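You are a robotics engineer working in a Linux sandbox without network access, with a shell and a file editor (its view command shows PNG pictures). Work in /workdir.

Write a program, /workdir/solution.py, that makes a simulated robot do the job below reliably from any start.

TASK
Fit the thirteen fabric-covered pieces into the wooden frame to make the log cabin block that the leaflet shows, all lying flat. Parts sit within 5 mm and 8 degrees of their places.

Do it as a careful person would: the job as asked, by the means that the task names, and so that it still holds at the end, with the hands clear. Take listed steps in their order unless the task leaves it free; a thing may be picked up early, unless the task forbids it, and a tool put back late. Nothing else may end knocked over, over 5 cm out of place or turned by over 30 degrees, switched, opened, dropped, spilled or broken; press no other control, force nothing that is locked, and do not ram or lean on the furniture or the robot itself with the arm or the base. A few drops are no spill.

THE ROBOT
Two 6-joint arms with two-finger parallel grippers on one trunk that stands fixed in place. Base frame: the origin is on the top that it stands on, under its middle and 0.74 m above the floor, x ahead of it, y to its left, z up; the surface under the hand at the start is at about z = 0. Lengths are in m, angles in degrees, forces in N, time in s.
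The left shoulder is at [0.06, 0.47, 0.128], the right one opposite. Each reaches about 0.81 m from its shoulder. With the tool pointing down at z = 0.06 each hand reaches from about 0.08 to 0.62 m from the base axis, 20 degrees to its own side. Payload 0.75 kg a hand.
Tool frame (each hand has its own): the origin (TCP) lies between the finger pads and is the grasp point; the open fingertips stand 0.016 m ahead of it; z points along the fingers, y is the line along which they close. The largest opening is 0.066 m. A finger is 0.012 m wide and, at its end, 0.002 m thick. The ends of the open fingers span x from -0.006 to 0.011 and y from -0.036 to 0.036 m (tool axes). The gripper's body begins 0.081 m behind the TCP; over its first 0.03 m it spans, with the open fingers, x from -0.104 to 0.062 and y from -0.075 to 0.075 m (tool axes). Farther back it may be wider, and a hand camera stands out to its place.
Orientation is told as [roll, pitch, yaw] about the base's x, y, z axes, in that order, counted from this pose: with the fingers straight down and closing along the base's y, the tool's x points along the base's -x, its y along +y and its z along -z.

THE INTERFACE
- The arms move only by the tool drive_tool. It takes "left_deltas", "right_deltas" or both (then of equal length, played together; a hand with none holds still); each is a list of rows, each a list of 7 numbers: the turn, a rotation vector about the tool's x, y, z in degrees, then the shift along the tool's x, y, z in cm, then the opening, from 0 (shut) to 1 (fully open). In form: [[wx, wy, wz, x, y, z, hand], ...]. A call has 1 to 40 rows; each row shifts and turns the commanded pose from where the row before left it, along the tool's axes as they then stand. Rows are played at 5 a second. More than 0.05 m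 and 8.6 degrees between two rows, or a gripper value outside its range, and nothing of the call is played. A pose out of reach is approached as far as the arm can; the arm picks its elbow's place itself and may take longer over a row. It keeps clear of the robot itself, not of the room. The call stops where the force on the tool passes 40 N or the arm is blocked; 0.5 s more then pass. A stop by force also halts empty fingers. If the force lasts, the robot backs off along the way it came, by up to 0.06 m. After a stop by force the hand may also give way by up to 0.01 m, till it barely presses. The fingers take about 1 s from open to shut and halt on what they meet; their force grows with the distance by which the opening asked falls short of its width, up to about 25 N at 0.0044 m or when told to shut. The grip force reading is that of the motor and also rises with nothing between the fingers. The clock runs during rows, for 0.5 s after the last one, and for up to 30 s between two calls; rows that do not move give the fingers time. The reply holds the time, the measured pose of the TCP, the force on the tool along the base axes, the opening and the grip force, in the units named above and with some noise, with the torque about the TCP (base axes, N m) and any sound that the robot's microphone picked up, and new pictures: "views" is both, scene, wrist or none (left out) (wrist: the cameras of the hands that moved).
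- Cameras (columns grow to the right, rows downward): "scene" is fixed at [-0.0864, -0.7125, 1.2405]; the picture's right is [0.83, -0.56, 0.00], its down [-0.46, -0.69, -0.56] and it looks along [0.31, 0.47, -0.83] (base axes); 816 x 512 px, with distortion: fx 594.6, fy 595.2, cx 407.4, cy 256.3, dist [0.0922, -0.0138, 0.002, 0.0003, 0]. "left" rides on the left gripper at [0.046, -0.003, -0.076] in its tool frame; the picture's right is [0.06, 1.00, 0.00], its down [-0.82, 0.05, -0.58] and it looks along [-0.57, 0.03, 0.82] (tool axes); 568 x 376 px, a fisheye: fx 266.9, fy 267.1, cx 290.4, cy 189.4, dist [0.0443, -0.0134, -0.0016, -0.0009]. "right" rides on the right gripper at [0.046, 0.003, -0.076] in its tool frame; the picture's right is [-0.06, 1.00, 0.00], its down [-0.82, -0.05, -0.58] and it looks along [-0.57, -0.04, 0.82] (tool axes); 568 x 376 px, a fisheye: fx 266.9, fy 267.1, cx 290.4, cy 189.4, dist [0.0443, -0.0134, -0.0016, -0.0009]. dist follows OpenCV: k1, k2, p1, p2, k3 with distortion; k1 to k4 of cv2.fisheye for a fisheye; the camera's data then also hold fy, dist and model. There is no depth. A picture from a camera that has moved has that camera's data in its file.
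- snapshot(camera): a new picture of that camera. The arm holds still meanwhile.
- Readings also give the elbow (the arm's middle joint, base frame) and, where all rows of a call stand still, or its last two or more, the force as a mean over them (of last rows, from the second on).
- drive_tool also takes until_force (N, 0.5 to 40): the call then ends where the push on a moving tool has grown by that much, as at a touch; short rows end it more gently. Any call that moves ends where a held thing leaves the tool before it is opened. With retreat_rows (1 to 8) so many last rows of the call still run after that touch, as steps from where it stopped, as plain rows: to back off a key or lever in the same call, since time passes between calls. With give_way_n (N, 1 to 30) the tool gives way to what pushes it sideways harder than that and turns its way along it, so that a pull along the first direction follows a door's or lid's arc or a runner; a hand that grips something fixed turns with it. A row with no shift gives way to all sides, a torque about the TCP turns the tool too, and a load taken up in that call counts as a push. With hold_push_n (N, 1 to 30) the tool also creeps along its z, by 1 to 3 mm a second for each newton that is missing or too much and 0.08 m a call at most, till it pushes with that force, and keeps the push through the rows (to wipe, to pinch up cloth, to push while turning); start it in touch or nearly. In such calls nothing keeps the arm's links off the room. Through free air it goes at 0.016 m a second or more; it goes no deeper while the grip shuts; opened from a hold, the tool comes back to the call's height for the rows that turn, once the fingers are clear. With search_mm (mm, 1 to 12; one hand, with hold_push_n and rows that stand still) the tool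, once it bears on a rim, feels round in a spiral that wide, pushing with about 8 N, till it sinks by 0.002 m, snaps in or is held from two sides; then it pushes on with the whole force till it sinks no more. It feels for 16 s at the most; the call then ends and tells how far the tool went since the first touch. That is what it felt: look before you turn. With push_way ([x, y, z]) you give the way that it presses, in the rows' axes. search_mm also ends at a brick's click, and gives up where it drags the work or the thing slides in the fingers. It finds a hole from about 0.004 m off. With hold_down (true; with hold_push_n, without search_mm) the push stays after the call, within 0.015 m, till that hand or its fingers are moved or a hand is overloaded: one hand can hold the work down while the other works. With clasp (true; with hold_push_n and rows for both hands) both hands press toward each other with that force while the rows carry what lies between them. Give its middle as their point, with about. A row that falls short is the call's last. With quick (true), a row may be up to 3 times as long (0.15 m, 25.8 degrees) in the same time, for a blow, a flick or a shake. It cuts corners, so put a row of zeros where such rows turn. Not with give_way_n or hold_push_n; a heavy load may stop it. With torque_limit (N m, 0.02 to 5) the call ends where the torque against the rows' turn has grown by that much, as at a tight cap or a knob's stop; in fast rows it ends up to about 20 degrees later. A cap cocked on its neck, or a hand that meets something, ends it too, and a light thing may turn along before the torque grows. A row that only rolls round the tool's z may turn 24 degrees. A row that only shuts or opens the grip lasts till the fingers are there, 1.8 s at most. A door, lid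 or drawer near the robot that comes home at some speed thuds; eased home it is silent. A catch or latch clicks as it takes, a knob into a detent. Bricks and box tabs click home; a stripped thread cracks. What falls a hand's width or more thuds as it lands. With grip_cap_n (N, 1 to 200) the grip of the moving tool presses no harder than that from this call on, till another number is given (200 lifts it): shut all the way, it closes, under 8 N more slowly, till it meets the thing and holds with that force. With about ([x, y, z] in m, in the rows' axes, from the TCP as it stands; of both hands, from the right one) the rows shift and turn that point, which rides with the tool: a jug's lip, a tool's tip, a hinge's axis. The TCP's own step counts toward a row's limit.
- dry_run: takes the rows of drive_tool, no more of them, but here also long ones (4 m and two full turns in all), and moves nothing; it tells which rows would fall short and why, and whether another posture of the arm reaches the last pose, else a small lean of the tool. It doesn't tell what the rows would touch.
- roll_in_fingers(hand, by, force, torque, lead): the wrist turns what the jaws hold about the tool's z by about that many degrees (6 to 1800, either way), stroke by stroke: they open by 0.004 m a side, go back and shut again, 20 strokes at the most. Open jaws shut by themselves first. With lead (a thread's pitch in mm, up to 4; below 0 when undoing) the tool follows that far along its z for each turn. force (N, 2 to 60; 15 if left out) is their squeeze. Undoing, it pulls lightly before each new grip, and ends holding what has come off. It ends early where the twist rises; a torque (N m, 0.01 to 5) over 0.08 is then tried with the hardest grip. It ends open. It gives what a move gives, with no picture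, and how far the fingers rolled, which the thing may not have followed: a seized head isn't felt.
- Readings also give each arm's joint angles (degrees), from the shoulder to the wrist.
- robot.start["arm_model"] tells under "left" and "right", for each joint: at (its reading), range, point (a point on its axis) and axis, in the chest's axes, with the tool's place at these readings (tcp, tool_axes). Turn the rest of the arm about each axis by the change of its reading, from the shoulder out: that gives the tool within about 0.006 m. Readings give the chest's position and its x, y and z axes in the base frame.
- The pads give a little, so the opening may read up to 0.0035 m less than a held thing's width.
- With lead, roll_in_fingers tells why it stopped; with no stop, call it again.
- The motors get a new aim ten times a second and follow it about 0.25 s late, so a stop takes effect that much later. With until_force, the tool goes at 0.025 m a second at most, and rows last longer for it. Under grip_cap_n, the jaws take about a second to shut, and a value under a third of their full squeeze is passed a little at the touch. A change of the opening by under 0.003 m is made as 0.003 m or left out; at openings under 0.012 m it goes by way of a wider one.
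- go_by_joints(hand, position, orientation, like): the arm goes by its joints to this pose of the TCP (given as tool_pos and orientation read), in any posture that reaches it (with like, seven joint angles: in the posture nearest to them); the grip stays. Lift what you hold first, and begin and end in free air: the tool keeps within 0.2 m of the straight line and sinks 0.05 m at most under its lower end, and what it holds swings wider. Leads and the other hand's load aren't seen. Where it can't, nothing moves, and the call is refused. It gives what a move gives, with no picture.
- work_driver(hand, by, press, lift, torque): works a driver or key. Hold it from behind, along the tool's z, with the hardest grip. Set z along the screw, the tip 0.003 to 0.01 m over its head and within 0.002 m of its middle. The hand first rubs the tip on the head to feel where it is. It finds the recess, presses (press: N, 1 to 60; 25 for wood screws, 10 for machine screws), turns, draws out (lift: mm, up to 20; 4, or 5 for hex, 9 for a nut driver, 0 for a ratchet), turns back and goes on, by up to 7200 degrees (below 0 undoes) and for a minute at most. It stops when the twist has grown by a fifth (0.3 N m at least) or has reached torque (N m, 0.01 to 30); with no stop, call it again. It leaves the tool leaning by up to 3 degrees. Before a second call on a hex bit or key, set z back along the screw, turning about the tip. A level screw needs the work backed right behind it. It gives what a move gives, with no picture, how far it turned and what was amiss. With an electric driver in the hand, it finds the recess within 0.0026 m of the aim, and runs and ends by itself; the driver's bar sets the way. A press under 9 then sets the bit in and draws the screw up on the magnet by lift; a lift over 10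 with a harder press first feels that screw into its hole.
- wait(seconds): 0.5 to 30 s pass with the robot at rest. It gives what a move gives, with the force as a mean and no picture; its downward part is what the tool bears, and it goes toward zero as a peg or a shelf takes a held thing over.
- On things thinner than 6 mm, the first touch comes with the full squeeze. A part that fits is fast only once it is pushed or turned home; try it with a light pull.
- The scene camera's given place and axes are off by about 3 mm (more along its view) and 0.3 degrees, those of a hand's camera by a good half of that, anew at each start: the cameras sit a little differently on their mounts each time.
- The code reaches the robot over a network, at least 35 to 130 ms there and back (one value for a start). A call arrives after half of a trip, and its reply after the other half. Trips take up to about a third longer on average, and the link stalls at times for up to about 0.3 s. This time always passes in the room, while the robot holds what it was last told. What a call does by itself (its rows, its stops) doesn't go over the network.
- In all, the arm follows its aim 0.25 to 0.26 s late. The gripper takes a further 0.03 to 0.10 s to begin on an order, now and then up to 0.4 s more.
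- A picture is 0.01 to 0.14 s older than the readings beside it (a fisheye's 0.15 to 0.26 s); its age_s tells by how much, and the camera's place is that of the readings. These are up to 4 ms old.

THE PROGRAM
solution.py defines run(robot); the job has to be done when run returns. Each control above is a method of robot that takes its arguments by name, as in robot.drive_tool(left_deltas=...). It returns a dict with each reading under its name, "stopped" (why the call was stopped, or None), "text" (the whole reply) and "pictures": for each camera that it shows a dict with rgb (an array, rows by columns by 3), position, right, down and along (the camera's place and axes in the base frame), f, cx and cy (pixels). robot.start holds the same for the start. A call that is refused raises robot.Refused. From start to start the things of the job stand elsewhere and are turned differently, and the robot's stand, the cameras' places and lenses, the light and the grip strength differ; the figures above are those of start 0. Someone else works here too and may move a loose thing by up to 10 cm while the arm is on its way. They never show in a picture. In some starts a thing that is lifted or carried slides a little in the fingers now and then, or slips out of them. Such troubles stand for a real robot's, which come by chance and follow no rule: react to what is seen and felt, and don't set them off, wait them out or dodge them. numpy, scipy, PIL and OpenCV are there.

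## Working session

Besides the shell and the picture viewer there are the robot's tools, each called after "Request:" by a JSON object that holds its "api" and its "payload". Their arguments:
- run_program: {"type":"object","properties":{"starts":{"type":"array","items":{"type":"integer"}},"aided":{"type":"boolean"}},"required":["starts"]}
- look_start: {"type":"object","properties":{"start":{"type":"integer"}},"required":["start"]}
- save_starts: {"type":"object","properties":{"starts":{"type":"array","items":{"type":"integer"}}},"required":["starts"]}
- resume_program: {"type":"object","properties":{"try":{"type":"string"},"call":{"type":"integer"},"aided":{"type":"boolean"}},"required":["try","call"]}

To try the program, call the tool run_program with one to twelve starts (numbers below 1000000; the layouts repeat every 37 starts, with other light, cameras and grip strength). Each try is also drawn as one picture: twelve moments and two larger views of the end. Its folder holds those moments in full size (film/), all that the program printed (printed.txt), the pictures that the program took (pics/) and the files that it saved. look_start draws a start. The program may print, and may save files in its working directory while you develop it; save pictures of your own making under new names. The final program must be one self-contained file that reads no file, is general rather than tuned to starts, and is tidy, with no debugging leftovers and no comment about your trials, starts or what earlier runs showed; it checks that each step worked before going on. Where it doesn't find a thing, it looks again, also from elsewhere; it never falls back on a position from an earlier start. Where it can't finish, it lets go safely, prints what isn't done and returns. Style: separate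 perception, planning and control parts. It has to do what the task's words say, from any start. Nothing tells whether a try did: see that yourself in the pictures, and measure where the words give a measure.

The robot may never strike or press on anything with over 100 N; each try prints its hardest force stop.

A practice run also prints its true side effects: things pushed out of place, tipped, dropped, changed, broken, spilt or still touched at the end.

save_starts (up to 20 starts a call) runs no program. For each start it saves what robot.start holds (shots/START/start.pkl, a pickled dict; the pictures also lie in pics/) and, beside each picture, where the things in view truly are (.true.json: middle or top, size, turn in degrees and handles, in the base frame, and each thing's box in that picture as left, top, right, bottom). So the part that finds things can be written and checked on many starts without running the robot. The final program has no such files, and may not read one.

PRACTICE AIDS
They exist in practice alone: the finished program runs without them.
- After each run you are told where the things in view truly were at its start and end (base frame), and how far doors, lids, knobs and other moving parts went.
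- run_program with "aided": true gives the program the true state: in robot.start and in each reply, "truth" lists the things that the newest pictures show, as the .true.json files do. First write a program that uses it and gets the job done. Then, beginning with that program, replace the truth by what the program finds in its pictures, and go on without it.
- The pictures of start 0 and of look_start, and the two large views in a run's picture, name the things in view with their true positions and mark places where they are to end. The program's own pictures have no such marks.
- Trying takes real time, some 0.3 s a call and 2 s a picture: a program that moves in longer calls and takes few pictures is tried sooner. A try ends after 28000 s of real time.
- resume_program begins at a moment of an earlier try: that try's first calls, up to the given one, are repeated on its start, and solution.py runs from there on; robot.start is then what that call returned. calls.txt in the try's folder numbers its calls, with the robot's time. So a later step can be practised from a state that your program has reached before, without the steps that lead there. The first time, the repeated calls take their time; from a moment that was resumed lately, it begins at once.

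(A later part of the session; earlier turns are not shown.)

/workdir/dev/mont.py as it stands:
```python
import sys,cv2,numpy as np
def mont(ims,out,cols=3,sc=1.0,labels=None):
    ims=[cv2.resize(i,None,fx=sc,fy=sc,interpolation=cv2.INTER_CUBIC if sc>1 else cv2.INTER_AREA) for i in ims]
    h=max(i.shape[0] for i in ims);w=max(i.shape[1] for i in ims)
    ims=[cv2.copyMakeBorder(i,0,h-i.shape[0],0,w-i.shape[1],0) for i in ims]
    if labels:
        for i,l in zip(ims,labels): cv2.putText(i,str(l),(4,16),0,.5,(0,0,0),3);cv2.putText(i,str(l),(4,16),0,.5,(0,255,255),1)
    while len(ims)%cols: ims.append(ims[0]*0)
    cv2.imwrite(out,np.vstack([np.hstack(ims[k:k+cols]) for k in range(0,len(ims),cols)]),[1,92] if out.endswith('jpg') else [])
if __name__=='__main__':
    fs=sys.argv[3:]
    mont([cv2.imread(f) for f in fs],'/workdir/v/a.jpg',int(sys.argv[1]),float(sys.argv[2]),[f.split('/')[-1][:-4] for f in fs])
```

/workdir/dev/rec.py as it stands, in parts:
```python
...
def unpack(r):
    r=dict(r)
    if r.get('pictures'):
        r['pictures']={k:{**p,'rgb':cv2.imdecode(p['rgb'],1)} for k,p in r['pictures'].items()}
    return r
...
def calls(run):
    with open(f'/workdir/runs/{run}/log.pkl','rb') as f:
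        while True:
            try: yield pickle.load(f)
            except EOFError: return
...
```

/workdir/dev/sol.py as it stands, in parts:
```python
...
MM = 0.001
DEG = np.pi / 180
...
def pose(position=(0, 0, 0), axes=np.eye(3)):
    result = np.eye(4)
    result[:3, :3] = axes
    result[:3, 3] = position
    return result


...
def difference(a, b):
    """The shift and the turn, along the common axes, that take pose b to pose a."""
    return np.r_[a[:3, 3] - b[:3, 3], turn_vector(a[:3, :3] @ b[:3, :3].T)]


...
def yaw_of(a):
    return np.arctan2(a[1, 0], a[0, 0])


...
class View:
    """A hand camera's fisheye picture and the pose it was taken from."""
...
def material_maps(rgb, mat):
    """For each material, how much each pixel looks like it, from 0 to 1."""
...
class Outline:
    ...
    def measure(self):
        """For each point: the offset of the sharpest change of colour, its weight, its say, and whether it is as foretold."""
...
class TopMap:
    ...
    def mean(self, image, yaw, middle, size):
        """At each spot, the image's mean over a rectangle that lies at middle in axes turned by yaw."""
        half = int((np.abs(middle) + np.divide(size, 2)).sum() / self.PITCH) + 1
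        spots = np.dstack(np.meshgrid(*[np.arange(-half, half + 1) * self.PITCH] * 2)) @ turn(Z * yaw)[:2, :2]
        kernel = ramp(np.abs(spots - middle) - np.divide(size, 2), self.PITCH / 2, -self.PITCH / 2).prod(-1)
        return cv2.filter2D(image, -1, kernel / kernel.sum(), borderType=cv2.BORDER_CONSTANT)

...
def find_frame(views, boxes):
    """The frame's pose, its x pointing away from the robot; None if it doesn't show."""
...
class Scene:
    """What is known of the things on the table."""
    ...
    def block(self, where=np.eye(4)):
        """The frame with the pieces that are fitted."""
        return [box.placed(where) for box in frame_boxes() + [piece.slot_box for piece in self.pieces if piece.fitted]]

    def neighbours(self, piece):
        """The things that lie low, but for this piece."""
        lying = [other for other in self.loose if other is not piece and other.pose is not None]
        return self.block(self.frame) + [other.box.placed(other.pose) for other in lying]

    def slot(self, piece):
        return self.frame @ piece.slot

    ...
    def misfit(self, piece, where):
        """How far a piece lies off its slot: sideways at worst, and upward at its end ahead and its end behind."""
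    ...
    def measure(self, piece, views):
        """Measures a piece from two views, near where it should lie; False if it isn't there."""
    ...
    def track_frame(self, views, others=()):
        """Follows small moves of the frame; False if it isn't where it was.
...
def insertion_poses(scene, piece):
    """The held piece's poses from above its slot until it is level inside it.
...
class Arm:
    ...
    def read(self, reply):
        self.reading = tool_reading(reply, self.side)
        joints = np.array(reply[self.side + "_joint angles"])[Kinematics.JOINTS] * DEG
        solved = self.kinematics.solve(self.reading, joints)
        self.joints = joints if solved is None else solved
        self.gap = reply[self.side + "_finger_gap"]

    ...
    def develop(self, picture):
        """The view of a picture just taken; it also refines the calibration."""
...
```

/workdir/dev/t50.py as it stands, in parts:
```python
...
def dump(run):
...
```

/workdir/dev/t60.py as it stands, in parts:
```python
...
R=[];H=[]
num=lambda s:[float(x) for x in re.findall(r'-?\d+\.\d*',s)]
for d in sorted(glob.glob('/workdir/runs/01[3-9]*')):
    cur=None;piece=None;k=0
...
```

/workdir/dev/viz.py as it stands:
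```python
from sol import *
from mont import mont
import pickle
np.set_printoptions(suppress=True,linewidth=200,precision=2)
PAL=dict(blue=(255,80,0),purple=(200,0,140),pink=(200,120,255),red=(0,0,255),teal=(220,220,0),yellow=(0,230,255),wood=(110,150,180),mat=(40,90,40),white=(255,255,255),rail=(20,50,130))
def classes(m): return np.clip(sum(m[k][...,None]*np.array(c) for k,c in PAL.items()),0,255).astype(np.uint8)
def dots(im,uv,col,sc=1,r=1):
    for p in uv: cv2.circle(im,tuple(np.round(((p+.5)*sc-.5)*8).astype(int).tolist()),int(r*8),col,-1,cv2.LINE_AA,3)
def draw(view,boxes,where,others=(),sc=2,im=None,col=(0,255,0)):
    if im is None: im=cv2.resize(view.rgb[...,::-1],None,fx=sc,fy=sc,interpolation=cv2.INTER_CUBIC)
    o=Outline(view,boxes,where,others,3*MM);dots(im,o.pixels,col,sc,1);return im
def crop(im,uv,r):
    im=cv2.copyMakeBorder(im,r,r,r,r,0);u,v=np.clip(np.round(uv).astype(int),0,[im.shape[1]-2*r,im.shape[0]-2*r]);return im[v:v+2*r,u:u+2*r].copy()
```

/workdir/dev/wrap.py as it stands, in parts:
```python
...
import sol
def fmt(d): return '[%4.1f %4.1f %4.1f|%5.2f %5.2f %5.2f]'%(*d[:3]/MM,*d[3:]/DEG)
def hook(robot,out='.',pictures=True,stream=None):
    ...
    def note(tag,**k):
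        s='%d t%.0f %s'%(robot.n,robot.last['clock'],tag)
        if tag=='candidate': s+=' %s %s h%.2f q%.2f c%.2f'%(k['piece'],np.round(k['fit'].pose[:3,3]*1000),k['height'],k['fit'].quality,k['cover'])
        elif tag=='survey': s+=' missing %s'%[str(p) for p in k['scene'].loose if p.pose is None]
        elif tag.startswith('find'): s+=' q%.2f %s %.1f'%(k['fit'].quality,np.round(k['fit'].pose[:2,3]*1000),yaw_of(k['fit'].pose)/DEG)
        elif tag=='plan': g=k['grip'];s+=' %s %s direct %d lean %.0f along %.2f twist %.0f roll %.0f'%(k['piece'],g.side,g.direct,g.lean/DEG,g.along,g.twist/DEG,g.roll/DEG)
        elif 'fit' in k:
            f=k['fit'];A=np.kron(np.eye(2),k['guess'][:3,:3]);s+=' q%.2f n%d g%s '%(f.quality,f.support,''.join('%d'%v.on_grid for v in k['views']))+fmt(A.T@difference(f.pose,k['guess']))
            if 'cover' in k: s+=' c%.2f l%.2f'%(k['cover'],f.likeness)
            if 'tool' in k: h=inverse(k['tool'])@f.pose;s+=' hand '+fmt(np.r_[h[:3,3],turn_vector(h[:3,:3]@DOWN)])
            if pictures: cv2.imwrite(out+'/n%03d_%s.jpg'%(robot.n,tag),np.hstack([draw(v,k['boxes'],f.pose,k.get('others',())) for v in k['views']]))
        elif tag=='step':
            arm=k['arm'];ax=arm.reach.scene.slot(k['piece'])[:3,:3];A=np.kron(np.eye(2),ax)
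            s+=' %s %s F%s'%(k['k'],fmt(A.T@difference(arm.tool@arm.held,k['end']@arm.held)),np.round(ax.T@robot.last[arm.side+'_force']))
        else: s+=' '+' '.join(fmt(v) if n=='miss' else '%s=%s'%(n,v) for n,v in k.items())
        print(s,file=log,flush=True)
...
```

```bash
cd /workdir; sed -i "s#glob.glob('/workdir/runs/01\[3-9\]\*')#[f[:-10] for f in glob.glob('/workdir/runs/0[1-9]*/notes.txt') if f>'/workdir/runs/013']#" dev/t60.py; python3 dev/t60.py
```

```text
413
dipped [-1.8  0.3  1.4  1.8  1.9  2.1] x [-1.3 -0.8  0.   0.7  1.2  1.4]
pushed [-1.8 -0.1  1.   1.2  2.   3.2] x [-3.8 -2.8 -1.6 -0.4  0.6  1. ]
level [-3.3  0.2  1.1  1.4  3.2  4.6] x [-4.2 -3.1 -2.  -0.7  0.4  0.9]
beside [-3.3 -0.2  1.4  2.5  3.   3.7] x [-1.7 -1.   0.2  1.2  2.   2.6]
home [-1.2  0.3  1.   1.2  1.9 10.2] x [-1.9 -1.  -0.1  1.   2.7  4.3]
014_start39 222 purple5 [-0.  -0.7  0.3] [-2.2 -1.  -1. ] [-1.6  0.1  0.7] [-0.4 -1.8  0.5] [-0.5 -1.8  0.4] [ 0.8  7.8 14.5]
014_start42 60 blue7 [1.  0.8 1.7] [-2.3  0.4  1.1] [-0.7 -0.   1.1] [ 2.  -3.7  0.9] [ 2.4 -2.8  3. ] [2.2 0.2 1. ]
014_start42 140 pink6 [-0.2 -0.9 -0.9] [-0.9 -2.2  1.2] [-1.4 -3.   2.6] [ 0.4 -1.6  2.5] [ 1.5 -1.8  0.9] [ 2.7  3.  -1.4]
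014_start42 310 yellow4 [-1.2  0.3  0.7] [-1.3 -0.7  0.6] [-1.3 -0.1 -0.1] [-0.9 -1.9  0.7] [ 0.3 -2.1  0.1] [3.4 8.9 8.1]
014_start42 534 white1 [ 0.   0.8 -0.1] [-0.6 -0.4  0.4] [-1.2 -1.  -0. ] [ 0.7  0.1 -0.8] [-0.5 -0.2  0.3] [6.4 8.8 8.8]
014_start50 314 yellow4 [-0.1 -1.   1.3] [-0.8 -2.5  0.9] [-1.  -1.   0.7] [-0.9 -1.3  1. ] [ 0.3 -1.9  1.1] [ 3.2 11.6 10.5]
014_start50 662 red1 [-1.   1.2 -0.1] [ 0.3 -0.2  1.1] [-1.6 -1.6 -0.3] [-0.1 -0.1  2.8] [ 1.6 -1.2  0.3] [ 1.8 10.3 10.7]
014_start59 115 blue6 [-0.1 -0.7  1.2] [-0.9 -1.9  0.6] [-2.4 -2.2  2.1] [-0.3 -2.3  1. ] [-0.1 -1.7  1. ] [0.5 3.7 1.2]
014_start59 586 red1 [-0.2 -0.1 -0.7] [-3.9 -1.1 -0.2] [-1.6  0.2  3.5] [-0.9  0.3  1.6] [-1.6 -0.6  0.3] [ 2.7 19.4 18.7]
014_start59 601 red1 [-0.4  1.2  1.1] [-3.3 -2.2 -0.6] [-1.9 -0.7  1.1] [ 0.3 -0.2  2.7] [-0.7 -0.3  0.4] [ 2.2 18.  17.2]
014_start59 616 red1 [-0.3  0.3 -0.9] [-3.3 -1.4  0.3] [-1.2 -1.3  4.1] [ 0.4 -0.9  3.4] [-0.6 -0.7 -2.4] [ 1.4 15.7 15. ]
014_start62 432 purple4 [ 0.2 -0.  -0.1] [-1.3  0.6 -0.1] [-1.3 -0.   0.7] [ 1.5 -1.2  3. ] [ 0.4 -1.7  1. ] [ 1.2 10.   9.1]
014_start72 627 red1 [-0.   0.3  1.3] [-1.6 -0.2  0.1] [-0.3 -1.1  0.1] [-0.9  0.7  2.7] [ 1.5 -1.1  0.9] [ 2.2 11.2 11.6]
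015_start39 241 pink5 [ 0.   0.1 -0.1] [-1.3 -0.3 -0.4] [-1.4 -1.  -0.4] [ 2.3 -2.4 -1.2] [ 1.5 -2.4 -1. ] [ 3.3  0.  -0.3]
015_start39 277 purple5 [-0.9  0.8  0.5] [-1.4 -1.7  1.2] [-1.5  0.9  3.2] [-0.2 -0.4  2.1] [-0.8 -1.6  0.9] [1.  9.5 9.5]
015_start40 137 pink6 [-0.4 -1.  -0. ] [-0.8 -2.8  0.5] [-1.5 -3.9  2.1] [ 0.1 -1.5  2.3] [ 1.  -1.9  0.8] [ 2.4  4.  -1.2]
015_start45 512 teal2 [-0.5  0.8 -0.4] [-1.5  1.4 -0.2] [-1.3  1.3  1.2] [ 1.6 -0.7  1.5] [ 1.  -1.1  3.3] [ 1.3 13.2 12.6]
015_start59 661 red1 [ 0.1 -0.   1.5] [-0.7 -1.2  0.9] [-0.3 -1.2  0.8] [ 2.4 -1.4  1.8] [ 3.3 -1.5  0.5] [3.9 8.2 8. ]
016_start12 211 purple5 [ 0.7 -0.1 -1.8] [-1.4 -0.3  0.2] [-0.7  0.1 -0.9] [ 0.6 -1.5  2.6] [-1.1 -0.5 10.2] [ 1.2 12.8 15.8]
016_start14 134 blue6 [ 1.4  0.1 -0.4] [-1.4  0.5 -0.4] [-2.3 -1.8  1.9] [ 0.4 -2.4  2.2] [ 1.  -2.   1.2] [ 0.9  4.3 -0.6]
016_start14 267 purple5 [-0.6 -0.7 -0.5] [-2.5 -4.2  0.7] [-2.7 -0.6  1.1] [-0.9 -2.1 -0.1] [-1.9 -2.6  0.4] [5.3 3.7 8.6]
016_start14 285 purple5 [0.3 0.  0.9] [-5.3 -2.2  2.2] [-4.2 -2.4  2.2] [-1.5 -3.3  0.7] [-3.4 -2.3  0.8] [ 2.7 10.9  6.4]
016_start14 348 purple4 [ 1.2 -0.5  0.1] [-2.1 -0.5 -0.2] [-2.3 -0.8  0.5] [ 0.1 -1.2  2.7] [-0.1 -2.1  0. ] [ 0.4 12.7  8.6]
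016_start14 524 teal2 [-1.2 -0.3 -1.2] [ 0.6 -0.9  0.8] [ 0.3  0.9 -1.2] [ 1.1 -0.4 -0.5] [ 2.7 -1.1  1.2] [5.4 4.4 4.4]
016_start14 540 teal2 [0.6 1.  0.3] [0.7 0.6 0.2] [ 0.8  1.9 -0.6] [ 1.7  0.5 -0.7] [ 4.3 -0.9 -0.1] [6.  3.9 3.8]
016_start14 554 teal2 [0.6 0.4 0.6] [-0.  -0.4 -0. ] [0.9 0.7 0.7] [ 0.8  0.2 -0.9] [ 2.7 -0.9  1.1] [5.6 4.  3.8]
016_start16 472 teal2 [ 0.4 -0.8  0. ] [ 0.8 -0.2  0.3] [ 0.2 -0.5 -0.6] [ 1.5 -1.3 -0.6] [ 3.5 -1.8  0.9] [4.9 7.3 6.3]
016_start17 541 white1 [-0.3 -0.1  1.1] [-2.4 -0.6 -0.1] [-2.9 -0.7 -0.5] [-0.6  0.1 -1.6] [-0.5 -0.3 -0.3] [ 2.4 15.9 15.9]
016_start18 578 white2 [ 0.3 -0.7  0. ] [-1.8  1.2 -1.2] [-1.1  0.8 -0.1] [-0.9 -2.6  2.7] [-0.7 -1.1  0.2] [ 1.9 11.5 11. ]
016_start18 656 red1 [-0.8  0.2  1.2] [-1.9 -2.7  0.6] [-2.  -0.4  0.4] [1.  0.3 0.5] [-0.1 -0.5  0.2] [ 3.9 11.1 11.1]
016_start21 211 purple5 [ 0.1 -0.3 -1.8] [-0.5 -1.6 -2.1] [-0.6  1.2  1.1] [-1.3 -3.3  1.7] [-1.8 -1.   1.1] [ 3.2  8.3 14.4]
016_start21 304 yellow4 [-0.3 -0.6  1.9] [-1.1 -2.6  2. ] [-2.2 -3.2  0.2] [-1.1 -2.  -3. ] [-0.9 -1.8  0.3] [ 0.8 14.5  8.2]
016_start21 545 red1 [0.8 1.  0.2] [-0.3 -0.5 -0.1] [ 0.4 -1.5  3.1] [ 1.3 -1.1  2.9] [ 1.  -1.6 -0.9] [2.5 8.7 8.4]
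016_start23 501 white1 [0.7 0.  1.5] [-1.9 -1.9 -0.3] [-4.2  2.1  4.6] [-1.5 -1.  -0.5] [-1.8 -1.4 -0.5] [2.3 8.8 8.8]
016_start24 185 pink5 [-0.3  0.2  1.9] [-3.1 -1.   0.1] [-3.8 -0.2  4.2] [-0.8 -1.6  3.7] [-0.9 -2.  -0.3] [0.6 0.8 1.2]
016_start41 561 red1 [-0.4 -0.4  0.5] [-0.4  1.3  1.1] [-2.   0.1  0.7] [-0.5  0.7 -0.3] [-0.6  0.6  0.7] [ 4.1 12.8 12.8]
017_start26 867 red1 [-0.2  0.4  1. ] [-1.2  0.4  0.3] [-1.6 -0.1  0.4] [ 0.2  1.1 -1.2] [ 0.2  0.  -0.4] [3.5 9.5 9.5]
017_start27 63 blue7 [-0.2  0.   0.1] [-3.   1.7  0.4] [-3.   1.1  0. ] [ 0.2 -1.9  0.3] [ 0.4 -1.7  2.5] [1.  0.4 0.7]
017_start28 768 white2 [-0.9  0.7  0.9] [-3.2  1.5  1.3] [-3.   1.9  1. ] [-0.2 -2.2  1.6] [-0.4 -0.9  0.7] [ 2.1 19.3 18.1]
017_start28 823 white1 [-0.3  0.5  0.8] [-1.6 -0.8  1.9] [-2.9 -1.5  3.1] [ 1.3 -3.6  3.4] [-0.6 -1.7  1.9] [1.2 9.5 9.9]
017_start29 730 red1 [ 0.1 -0.4 -2. ] [-1.7 -0.8  0.1] [-2.  -1.6  0.1] [-1.8 -1.1  3. ] [ 0.1 -1.3  0.1] [1.7 8.3 7.9]
('blue6', 0) 37 mean [ 0.   0.1 -0.1] med abs [0.1 0.2 0.2] p90 [0.4 0.6 0.3]
('blue6', 1) 33 mean [ 0.  -0.1  0. ] med abs [0.1 0.1 0.1] p90 [0.2 0.3 0.3]
('blue6', 2) 32 mean [-0.   0.1  0.1] med abs [0. 0. 0.] p90 [0.1 0.2 0.2]
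('blue6', 3) 32 mean [ 0.   0.  -0.1] med abs [0.  0.1 0.1] p90 [0.1 0.2 0.5]
('blue7', 0) 43 mean [ 0.1  0.3 -0. ] med abs [0.2 0.3 0.1] p90 [0.6 0.7 0.3]
('blue7', 1) 33 mean [-0.1 -0.1  0.1] med abs [0.2 0.2 0.1] p90 [0.4 0.9 0.3]
('blue7', 2) 32 mean [-0.  0.  0.] med abs [0.  0.1 0.1] p90 [0.1 0.2 0.2]
('blue7', 3) 32 mean [-0.  -0.1 -0.2] med abs [0.1 0.1 0.3] p90 [0.2 0.6 0.6]
('pink5', 0) 52 mean [-0.   0.2  0. ] med abs [0.2 0.3 0.2] p90 [0.4 0.8 0.5]
('pink5', 1) 33 mean [ 0.1 -0.1  0. ] med abs [0.1 0.1 0.1] p90 [0.2 0.4 0.2]
('pink5', 2) 32 mean [-0.  0. -0.] med abs [0.  0.1 0. ] p90 [0.1 0.2 0.3]
('pink5', 3) 32 mean [-0.  0.  0.] med abs [0.  0.  0.1] p90 [0.1 0.3 0.3]
('pink6', 0) 38 mean [-0.   0.2  0. ] med abs [0.2 0.3 0.1] p90 [0.5 1.  0.5]
('pink6', 1) 35 mean [-0.  0.  0.] med abs [0.  0.1 0.1] p90 [0.3 0.2 0.2]
('pink6', 2) 32 mean [ 0.1 -0.  -0. ] med abs [0.  0.1 0. ] p90 [0.2 0.2 0.1]
('pink6', 3) 32 mean [-0.   0.1 -0.5] med abs [0.1 0.1 0.4] p90 [0.3 0.5 1.8]
('purple4', 0) 47 mean [ 0.2  0.3 -0. ] med abs [0.3 0.4 0.5] p90 [0.8 1.2 1.1]
('purple4', 1) 32 mean [-0.  -0.3  0.3] med abs [0.  0.2 0.2] p90 [0.4 0.8 0.9]
('purple4', 2) 32 mean [ 0.1 -0.2 -0.2] med abs [0.1 0.1 0.2] p90 [0.2 0.5 0.8]
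('purple4', 3) 32 mean [ 0.  -0.1 -0.3] med abs [0.1 0.2 0.3] p90 [0.5 0.8 1.1]
('purple5', 0) 34 mean [ 0.2 -0.1 -0.1] med abs [0.3 0.3 0.2] p90 [1.1 1.3 0.6]
('purple5', 1) 32 mean [-0.1 -0.3  0.4] med abs [0.2 0.2 0.2] p90 [1.  0.9 1.3]
('purple5', 2) 32 mean [-0.1  0.   0. ] med abs [0.1 0.1 0.1] p90 [0.4 0.5 0.6]
('purple5', 3) 35 mean [ 0.1  0.  -0.5] med abs [0.2 0.3 0.6] p90 [1.4 1.2 3.1]
('red1', 0) 43 mean [ 0.9 -0.8  0.8] med abs [0.9 0.6 0.8] p90 [1.9 2.3 2.5]
('red1', 1) 30 mean [ 0.2 -0.3 -0.1] med abs [0.2 0.3 0.3] p90 [0.7 0.8 0.7]
('red1', 2) 30 mean [0.  0.  0.1] med abs [0.2 0.2 0.2] p90 [0.7 0.7 0.8]
('red1', 3) 36 mean [-0.   0.1  0.2] med abs [0.3 0.3 0.5] p90 [1.1 4.2 1.9]
('teal2', 0) 48 mean [ 0.6 -0.2 -0.9] med abs [0.5 0.5 1.2] p90 [1.6 1.3 2. ]
('teal2', 1) 31 mean [ 0.1 -0.1 -0.1] med abs [0.1 0.2 0.2] p90 [0.5 0.5 0.8]
('teal2', 2) 31 mean [ 0.1 -0.1 -0. ] med abs [0.1 0.1 0.2] p90 [0.4 0.5 0.7]
('teal2', 3) 38 mean [ 0.1 -0.1 -0.1] med abs [0.3 0.4 0.3] p90 [0.6 0.8 0.8]
('teal3', 0) 39 mean [ 0.2  0.  -0.5] med abs [0.2 0.2 0.6] p90 [0.7 0.5 0.9]
('teal3', 1) 31 mean [-0.  -0.1  0.2] med abs [0.2 0.2 0.2] p90 [0.6 0.7 0.6]
('teal3', 2) 31 mean [-0.1  0.1  0.1] med abs [0.1 0.1 0.1] p90 [0.3 0.4 0.4]
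('teal3', 3) 31 mean [ 0.1 -0.  -0.1] med abs [0.1 0.1 0.1] p90 [0.4 0.4 0.5]
('white1', 0) 35 mean [ 0.7 -0.5  0.4] med abs [0.5 0.4 0.8] p90 [1.3 1.6 2.2]
('white1', 1) 32 mean [ 0.2 -0.3  0.1] med abs [0.3 0.4 0.5] p90 [0.7 1.6 1.4]
('white1', 2) 31 mean [ 0.1 -0.1 -0. ] med abs [0.2 0.3 0.2] p90 [0.5 1.1 1.5]
('white1', 3) 33 mean [-0.1  0.   0.5] med abs [0.3 0.3 0.5] p90 [1.  1.2 1.7]
('white2', 0) 31 mean [ 0.6 -0.4 -0.4] med abs [0.6 0.5 1.1] p90 [1.5 1.1 1.5]
('white2', 1) 30 mean [-0.  -0.1  0.2] med abs [0.2 0.3 0.5] p90 [0.7 0.7 1.6]
('white2', 2) 30 mean [ 0.  -0.1 -0.1] med abs [0.2 0.2 0.3] p90 [0.4 0.6 1. ]
('white2', 3) 33 mean [-0.2  0.3  0.2] med abs [0.3 0.4 0.5] p90 [0.9 0.8 1.1]
('yellow3', 0) 32 mean [ 0.1  0.2 -0.1] med abs [0.2 0.3 0.3] p90 [0.5 0.8 0.8]
('yellow3', 1) 31 mean [ 0.  -0.1  0.1] med abs [0.1 0.1 0.2] p90 [0.3 0.5 0.9]
('yellow3', 2) 31 mean [ 0.   0.  -0.1] med abs [0.  0.1 0.1] p90 [0.2 0.2 0.5]
('yellow3', 3) 31 mean [-0.1  0.1  0.1] med abs [0.1 0.1 0.1] p90 [0.4 0.4 0.3]
('yellow4', 0) 34 mean [ 0.   0.2 -0.1] med abs [0.2 0.3 0.1] p90 [0.5 0.6 0.4]
('yellow4', 1) 31 mean [-0.   0.   0.1] med abs [0.1 0.1 0.1] p90 [0.3 0.3 0.4]
('yellow4', 2) 31 mean [-0.  0.  0.] med abs [0.  0.1 0.1] p90 [0.3 0.2 0.3]
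('yellow4', 3) 31 mean [-0.   0.1 -0.2] med abs [0.1 0.1 0.1] p90 [0.2 0.3 2.4]
```

```bash
cd /workdir/dev; cat > t61.py <<'E'
import glob,re,numpy as np,collections,rec,pickle
from sol import *
np.set_printoptions(suppress=True,linewidth=200,precision=1)
num=lambda s:[float(x) for x in re.findall(r'-?\d+\.\d*',s)]
sc=Scene();sc.frame=np.eye(4);plan={}
for p in sc.pieces:
    plan[p.fabric+str(p.cells)]=insertion_poses(sc,p)[1][2,3];p.fitted=True
by=collections.defaultdict(list)
for f in sorted(glob.glob('/workdir/runs/0[1-9]*/notes.txt')):
    if f<'/workdir/runs/015': continue
    want={};held=[]
    for l in open(f):
        w=l.split()
        if w[2]=='plan': piece=w[3]+w[4][0];held=[]
        if w[2]=='held': held.append(num(l[l.index('['):])[:6])
        if w[2]=='step' and w[3]=='dipped' and len(held)==3: want[int(w[0])]=(piece,num(l[l.index('['):])[2],np.array(held))
    for n,(name,kw,r) in enumerate(rec.calls(f.split('/')[3])):
        if n in want and not isinstance(r,str) and r.get('truth'):
            piece,dz,held=want[n];L=int(piece[-1])*25
            c=[t for t in r['truth'] if 'size' in t and round(max(t['size'])*1000)==L and t['centre'][2]>0.026]
            if len(c)==1: by[piece].append((c[0]['centre'][2]*1000-plan[piece]*1000-dz,held[0,2],held[1:,2].sum()))
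for k in plan:
    a=np.array(by[k]);e=a[:,0]
    print(k,len(a),'err mean %.1f sd %.1f max %.1f min %.1f'%(e.mean(),e.std(),e.max(),e.min()),'| without later looks sd %.1f mean %.1f'%((e+a[:,2]).std(),(e+a[:,2]).mean()),'| without any sd %.1f mean %.1f'%((e+a[:,2]+a[:,1]).std(),(e+a[:,2]+a[:,1]).mean()))
E
time python3 t61.py
```

```text
blue7 19 err mean -0.5 sd 0.5 max 0.4 min -1.8 | without later looks sd 0.8 mean -0.5 | without any sd 0.9 mean -0.3
blue6 22 err mean 0.0 sd 0.5 max 1.3 min -0.8 | without later looks sd 1.0 mean -0.2 | without any sd 1.1 mean -0.1
pink6 22 err mean 0.3 sd 0.7 max 2.7 min -0.6 | without later looks sd 0.8 mean 0.3 | without any sd 0.9 mean 0.2
pink5 22 err mean -0.1 sd 0.6 max 1.0 min -1.4 | without later looks sd 0.9 mean -0.1 | without any sd 1.0 mean -0.0
purple5 22 err mean 0.4 sd 0.8 max 1.9 min -0.8 | without later looks sd 1.7 mean -0.2 | without any sd 1.5 mean -0.5
purple4 22 err mean 0.2 sd 0.8 max 1.3 min -2.1 | without later looks sd 1.2 mean -0.3 | without any sd 1.5 mean -0.1
yellow4 22 err mean -0.0 sd 0.4 max 0.9 min -0.6 | without later looks sd 0.4 mean 0.0 | without any sd 0.4 mean 0.2
yellow3 22 err mean -0.2 sd 0.6 max 0.3 min -2.1 | without later looks sd 0.6 mean -0.2 | without any sd 0.5 mean 0.0
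teal3 22 err mean 0.6 sd 0.7 max 2.2 min -0.8 | without later looks sd 1.0 mean 0.3 | without any sd 0.9 mean 0.3
teal2 22 err mean 1.3 sd 1.5 max 5.2 min -0.8 | without later looks sd 1.1 mean 1.0 | without any sd 0.7 mean 0.5
white2 21 err mean 0.6 sd 0.9 max 2.1 min -1.3 | without later looks sd 0.7 mean 0.4 | without any sd 0.6 mean 0.1
white1 21 err mean 1.0 sd 1.1 max 4.3 min -0.8 | without later looks sd 1.3 mean 0.2 | without any sd 1.2 mean 0.1
red1 21 err mean 1.3 sd 0.8 max 2.7 min -1.2 | without later looks sd 0.9 mean 0.9 | without any sd 0.7 mean 0.4
real	0m1.634s
user	0m0.728s
sys	0m0.589s
```

```bash
cd /workdir/dev; sed -i 's/by\[piece\].append((c\[0\]\[.centre.\]\[2\]\*1000-plan\[piece\]\*1000-dz,held\[0,2\],held\[1:,2\].sum()))/by[piece].append((c[0]["centre"][2]*1000-plan[piece]*1000-dz,held[0,2],held[1:,2].sum(),int(f[14:17]),int(f.split("start")[1].split("\/")[0]),n))/' t61.py; cat >> t61.py <<'E'
for k in plan:
    for e,a,b,r,s,n in by[k]:
        if max(abs(e),abs(e+b),abs(e+a+b))>2: print(k,r,s,n,'geom %.1f first %.1f final %.1f'%(e+a+b,e+b,e))
E
python3 t61.py | tail -n +14
```

```text
blue7 15 41 197 geom -2.9 first -2.8 final -0.8
blue6 15 45 165 geom -4.0 first -3.7 final -0.8
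blue6 16 11 114 geom -1.8 first -2.0 final -0.4
pink6 16 18 199 geom 3.0 first 3.0 final 2.7
pink6 17 28 323 geom 2.3 first 1.8 final 1.9
pink5 16 41 216 geom -2.1 first 0.2 final -0.0
pink5 17 27 350 geom -2.6 first -3.2 final -0.5
purple5 16 12 215 geom -6.0 first -6.6 final -0.8
purple5 17 27 387 geom -2.4 first -2.3 final 0.6
purple5 17 31 405 geom 0.4 first 2.2 final 1.9
purple4 16 18 323 geom -2.9 first -4.0 final -2.1
purple4 16 21 269 geom 2.1 first 0.6 final 1.0
purple4 16 41 294 geom -5.4 first -1.6 final 1.1
purple4 17 29 316 geom -1.8 first -2.2 final -0.1
yellow3 15 45 418 geom -1.2 first -2.1 final -2.1
teal3 16 11 442 geom 1.6 first 2.0 final 2.2
teal3 16 18 449 geom -3.0 first -3.4 final 0.1
teal2 15 40 461 geom 1.6 first 2.4 final 3.0
teal2 15 59 552 geom 1.1 first 2.4 final 2.3
teal2 16 14 526 geom 2.1 first 2.7 final 4.4
teal2 16 14 598 geom 0.6 first 2.1 final 2.2
teal2 16 16 473 geom 1.4 first 3.1 final 5.2
teal2 17 29 553 geom 0.9 first 1.8 final 2.6
white2 16 17 503 geom -0.8 first 0.3 final 2.1
white2 17 28 770 geom -0.2 first 2.3 final 1.3
white1 15 59 627 geom 2.1 first 1.7 final 1.3
white1 16 41 523 geom -2.5 first -2.1 final -0.1
white1 17 26 805 geom -0.2 first 0.3 final 2.1
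white1 17 31 719 geom 2.7 first 4.3 final 4.3
red1 15 40 572 geom 0.5 first 2.1 final 2.6
red1 15 45 662 geom -1.8 first -2.4 final -1.2
red1 15 59 662 geom 0.4 first 1.4 final 2.7
red1 16 24 568 geom 1.2 first 1.8 final 2.2
```

```bash
cd /workdir/dev; cat > t62.py <<'E'
"""Caches, per run, the developed views of each 'home' measurement (inspect and final check)."""
import sys,glob,pickle,rec,types,os
from sol import *
def go(run):
    notes=[l.split() for l in open(f'/workdir/runs/{run}/notes.txt')]
    want={};piece=None
    for w in notes:
        if w[2]=='plan': piece=w[3]+w[4][0]
        if w[2]=='frame' and len(w[5])==5: want[int(w[0])]=('check',4)
        if w[2]=='result': want[int(w[0])]=(piece,2)
    it=rec.calls(run);st=rec.unpack(next(it)[2]);rb=types.SimpleNamespace(start=st);sc=Scene()
    arms={s:Arm(rb,s,sc) for s in('left','right')};views=[];out=[]
    for s,a in arms.items(): a.develop(st['pictures'][s])
    for n,(name,kw,r) in enumerate(it,1):
        if isinstance(r,str): continue
        if name=='drive_tool': arms['left' if 'left_deltas' in kw else 'right'].read(r)
        if name=='snapshot':
            a=arms[kw['camera']];p=rec.unpack(r)['pictures'][a.side];v=a.develop(p)
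            views.append(dict(pic=r['pictures'][a.side],pose=v.pose,open=np.packbits(v.open),mat=a.mat,on_grid=v.on_grid,side=a.side))
        if n in want: out.append((n,want[n][0],views[-want[n][1]:]))
    pickle.dump(out,open(f'/workdir/v/home_{run}.pkl','wb'))
def load(d):
    v=View(rec.unpack({'pictures':{'a':d['pic']}})['pictures']['a']);v.pose=d['pose'];v.open=np.unpackbits(d['open']).reshape(v.rgb.shape[:2])
    v.materials=material_maps(v.rgb,d['mat']);v.on_grid=d['on_grid'];return v
if __name__=='__main__':
    for run in sys.argv[1:]: go(run);print(run,flush=True)
E
L=$(cd ../runs; ls -d 015* 016* 017*); export OMP_NUM_THREADS=1 OPENBLAS_NUM_THREADS=1; time (echo $L | xargs -n 1 -P 2 timeout 500 python3 t62.py)
```

```text
015_start40
015_start39
015_start44
015_start41
015_start45
015_start59
016_start11
016_start12
016_start14
016_start16
016_start17
016_start18
016_start21
016_start23
016_start24
016_start41
017_start27
017_start26
017_start29
017_start28
017_start31
017_start32
real	3m2.287s
user	5m49.659s
sys	0m3.554s
```

```bash
cd /workdir/dev; cat > t63.py <<'E'
from t62 import *
from viz import *
D=pickle.load(open('/workdir/v/home_017_start28.pkl','rb'))
V=[load(d) for d in D[-1][2]];print([np.round(v.pose[:3,3]/MM) for v in V])
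cv2.imwrite('/workdir/v/a.jpg',np.vstack([np.hstack([cv2.resize(v.rgb[...,::-1],None,fx=1.5,fy=1.5) for v in V[k:k+2]]) for k in(0,2)]))
E
rm -f ../v/a.jpg; python3 t63.py
```

```text
[array([243.,   5., 185.]), array([327.,   7., 186.]), array([247., -87., 181.]), array([327., -89., 185.])]
```

View /workdir/v/a.jpg

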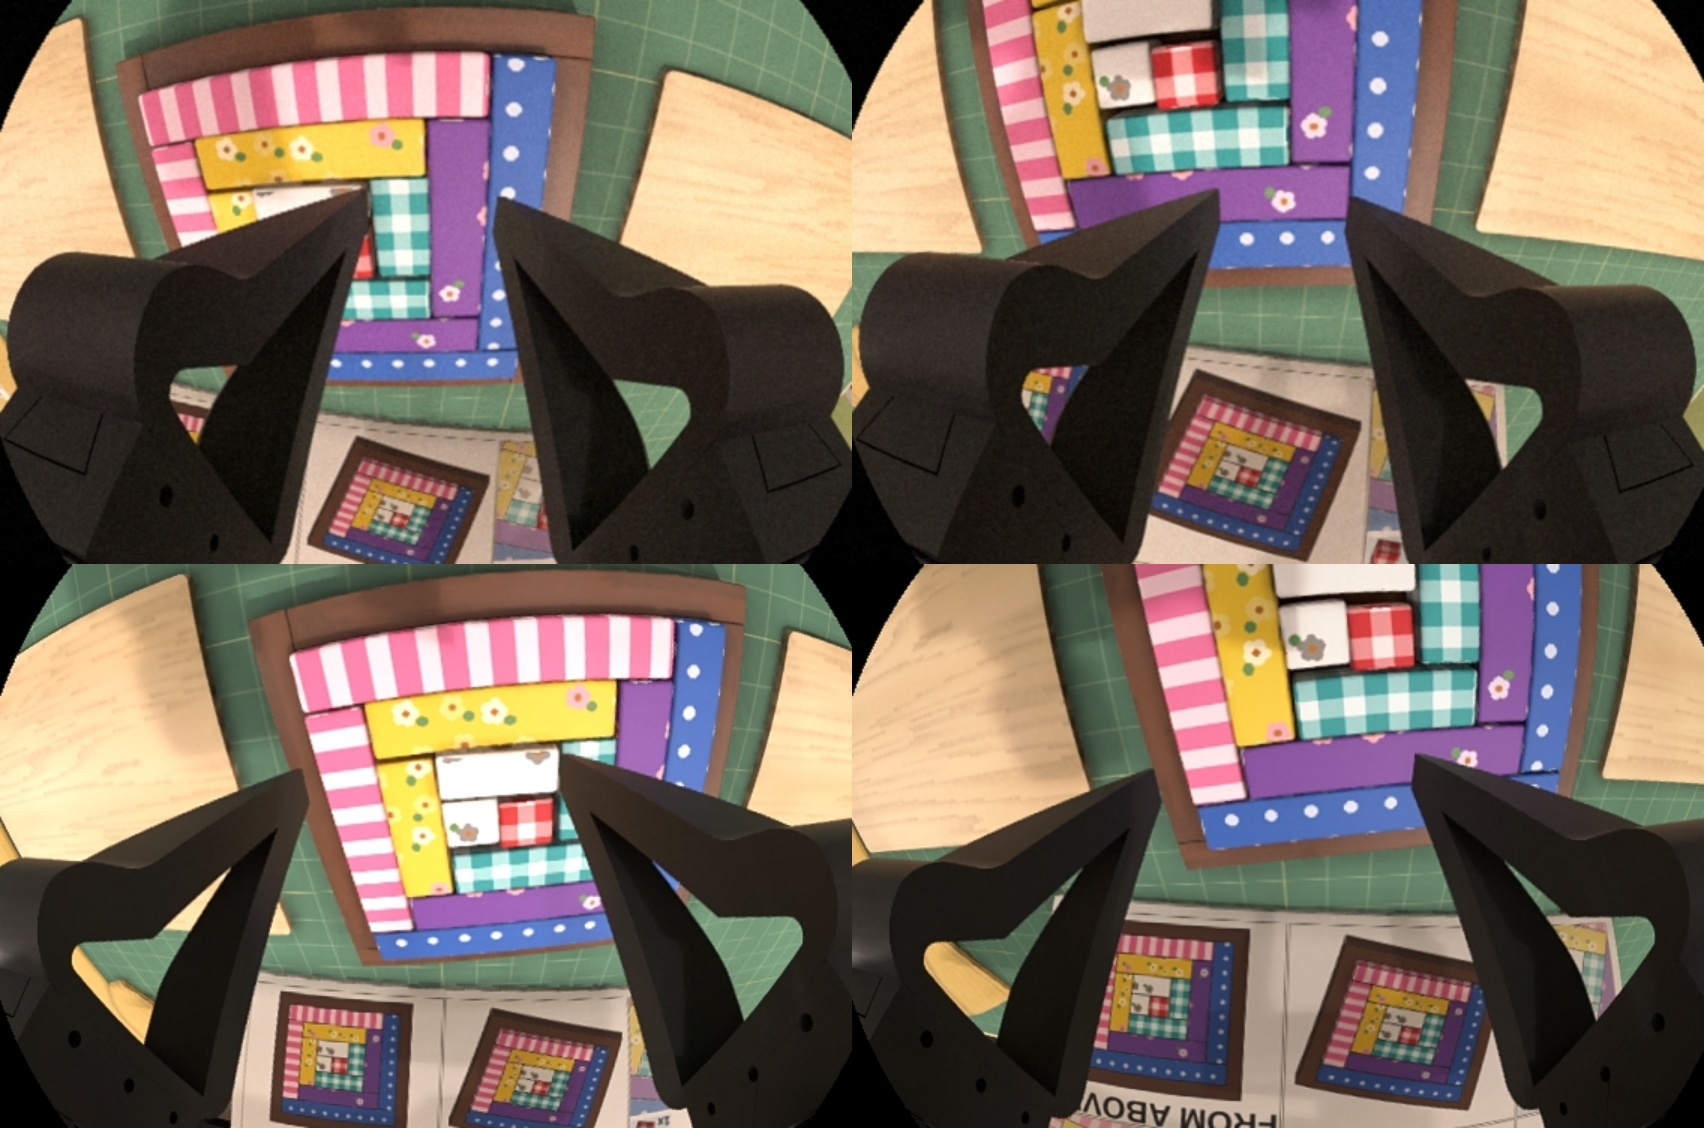

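```bash
cd /workdir/dev; cat > t64.py <<'E'
from t62 import *
from viz import *
import sol
def fmt(d): return '[%4.1f %4.1f %4.1f|%5.2f %5.2f %5.2f]'%(*d[:3]/MM,*d[3:]/DEG)
def note(tag,**k):
    if 'cover' in k:
        f=k['fit'];A=np.kron(np.eye(2),k['guess'][:3,:3]);print('   ',tag,' q%.2f n%d '%(f.quality,f.support)+fmt(A.T@difference(f.pose,k['guess'])),'c%.2f l%.2f'%(k['cover'],f.likeness))
sol.note=note
D=pickle.load(open('/workdir/v/home_017_start28.pkl','rb'))
V=[load(d) for d in D[-1][2]];sc=Scene()
for p in sc.pieces: p.fitted=True
sc.frame=find_frame(V,sc.block());sc.track_frame(V);print(sc.frame[:3,3],yaw_of(sc.frame)/DEG)
w2=sc.pieces[10];ims=[]
for n,name,vs in D[-4:-1]:
    vs=[load(d) for d in vs];print(n,name)
    for p in sc.pieces: p.fitted=sc.pieces.index(p)<=[q.fabric+str(q.cells) for q in sc.pieces].index(name)
    w2.fitted=False;w2.pose=sc.slot(w2);w2.on_side=False
    print(sc.measure(w2,vs),w2.on_side,np.array(sc.misfit(w2,w2.pose))/MM)
    ims.append(np.hstack([draw(v,[w2.box],w2.pose,sc.neighbours(w2)) for v in vs]))
cv2.imwrite('/workdir/v/a.jpg',cv2.resize(np.vstack(ims),None,fx=.7,fy=.7))
E
rm -f ../v/a.jpg; python3 t64.py
```

```text
[ 0.34 -0.05  0.  ] 4.053705078494997
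802 white2
    home  q0.69 n28 [-0.2 -1.4 -0.7| 0.62  0.71 -0.96] c-0.62 l0.87
    piece  q0.55 n33 [23.7 -4.1 -3.6| 0.57 -7.61  1.82] c0.72 l0.89
True True [  inf -0.39 -7.02]
845 white1
    home  q0.69 n29 [-0.8  5.0  2.0| 0.56  1.71 -2.07] c0.97 l0.90
    piece  q0.85 n46 [-0.1  5.5  4.5|-6.57 -2.01 -0.64] c0.96 l0.96
True False [6.92 5.28 3.5 ]
904 red1
    home  q0.87 n31 [-2.5  2.7 -3.7| 0.78 -4.04 -1.09] c0.97 l0.96
True False [ 3.53 -1.98 -5.5 ]
```

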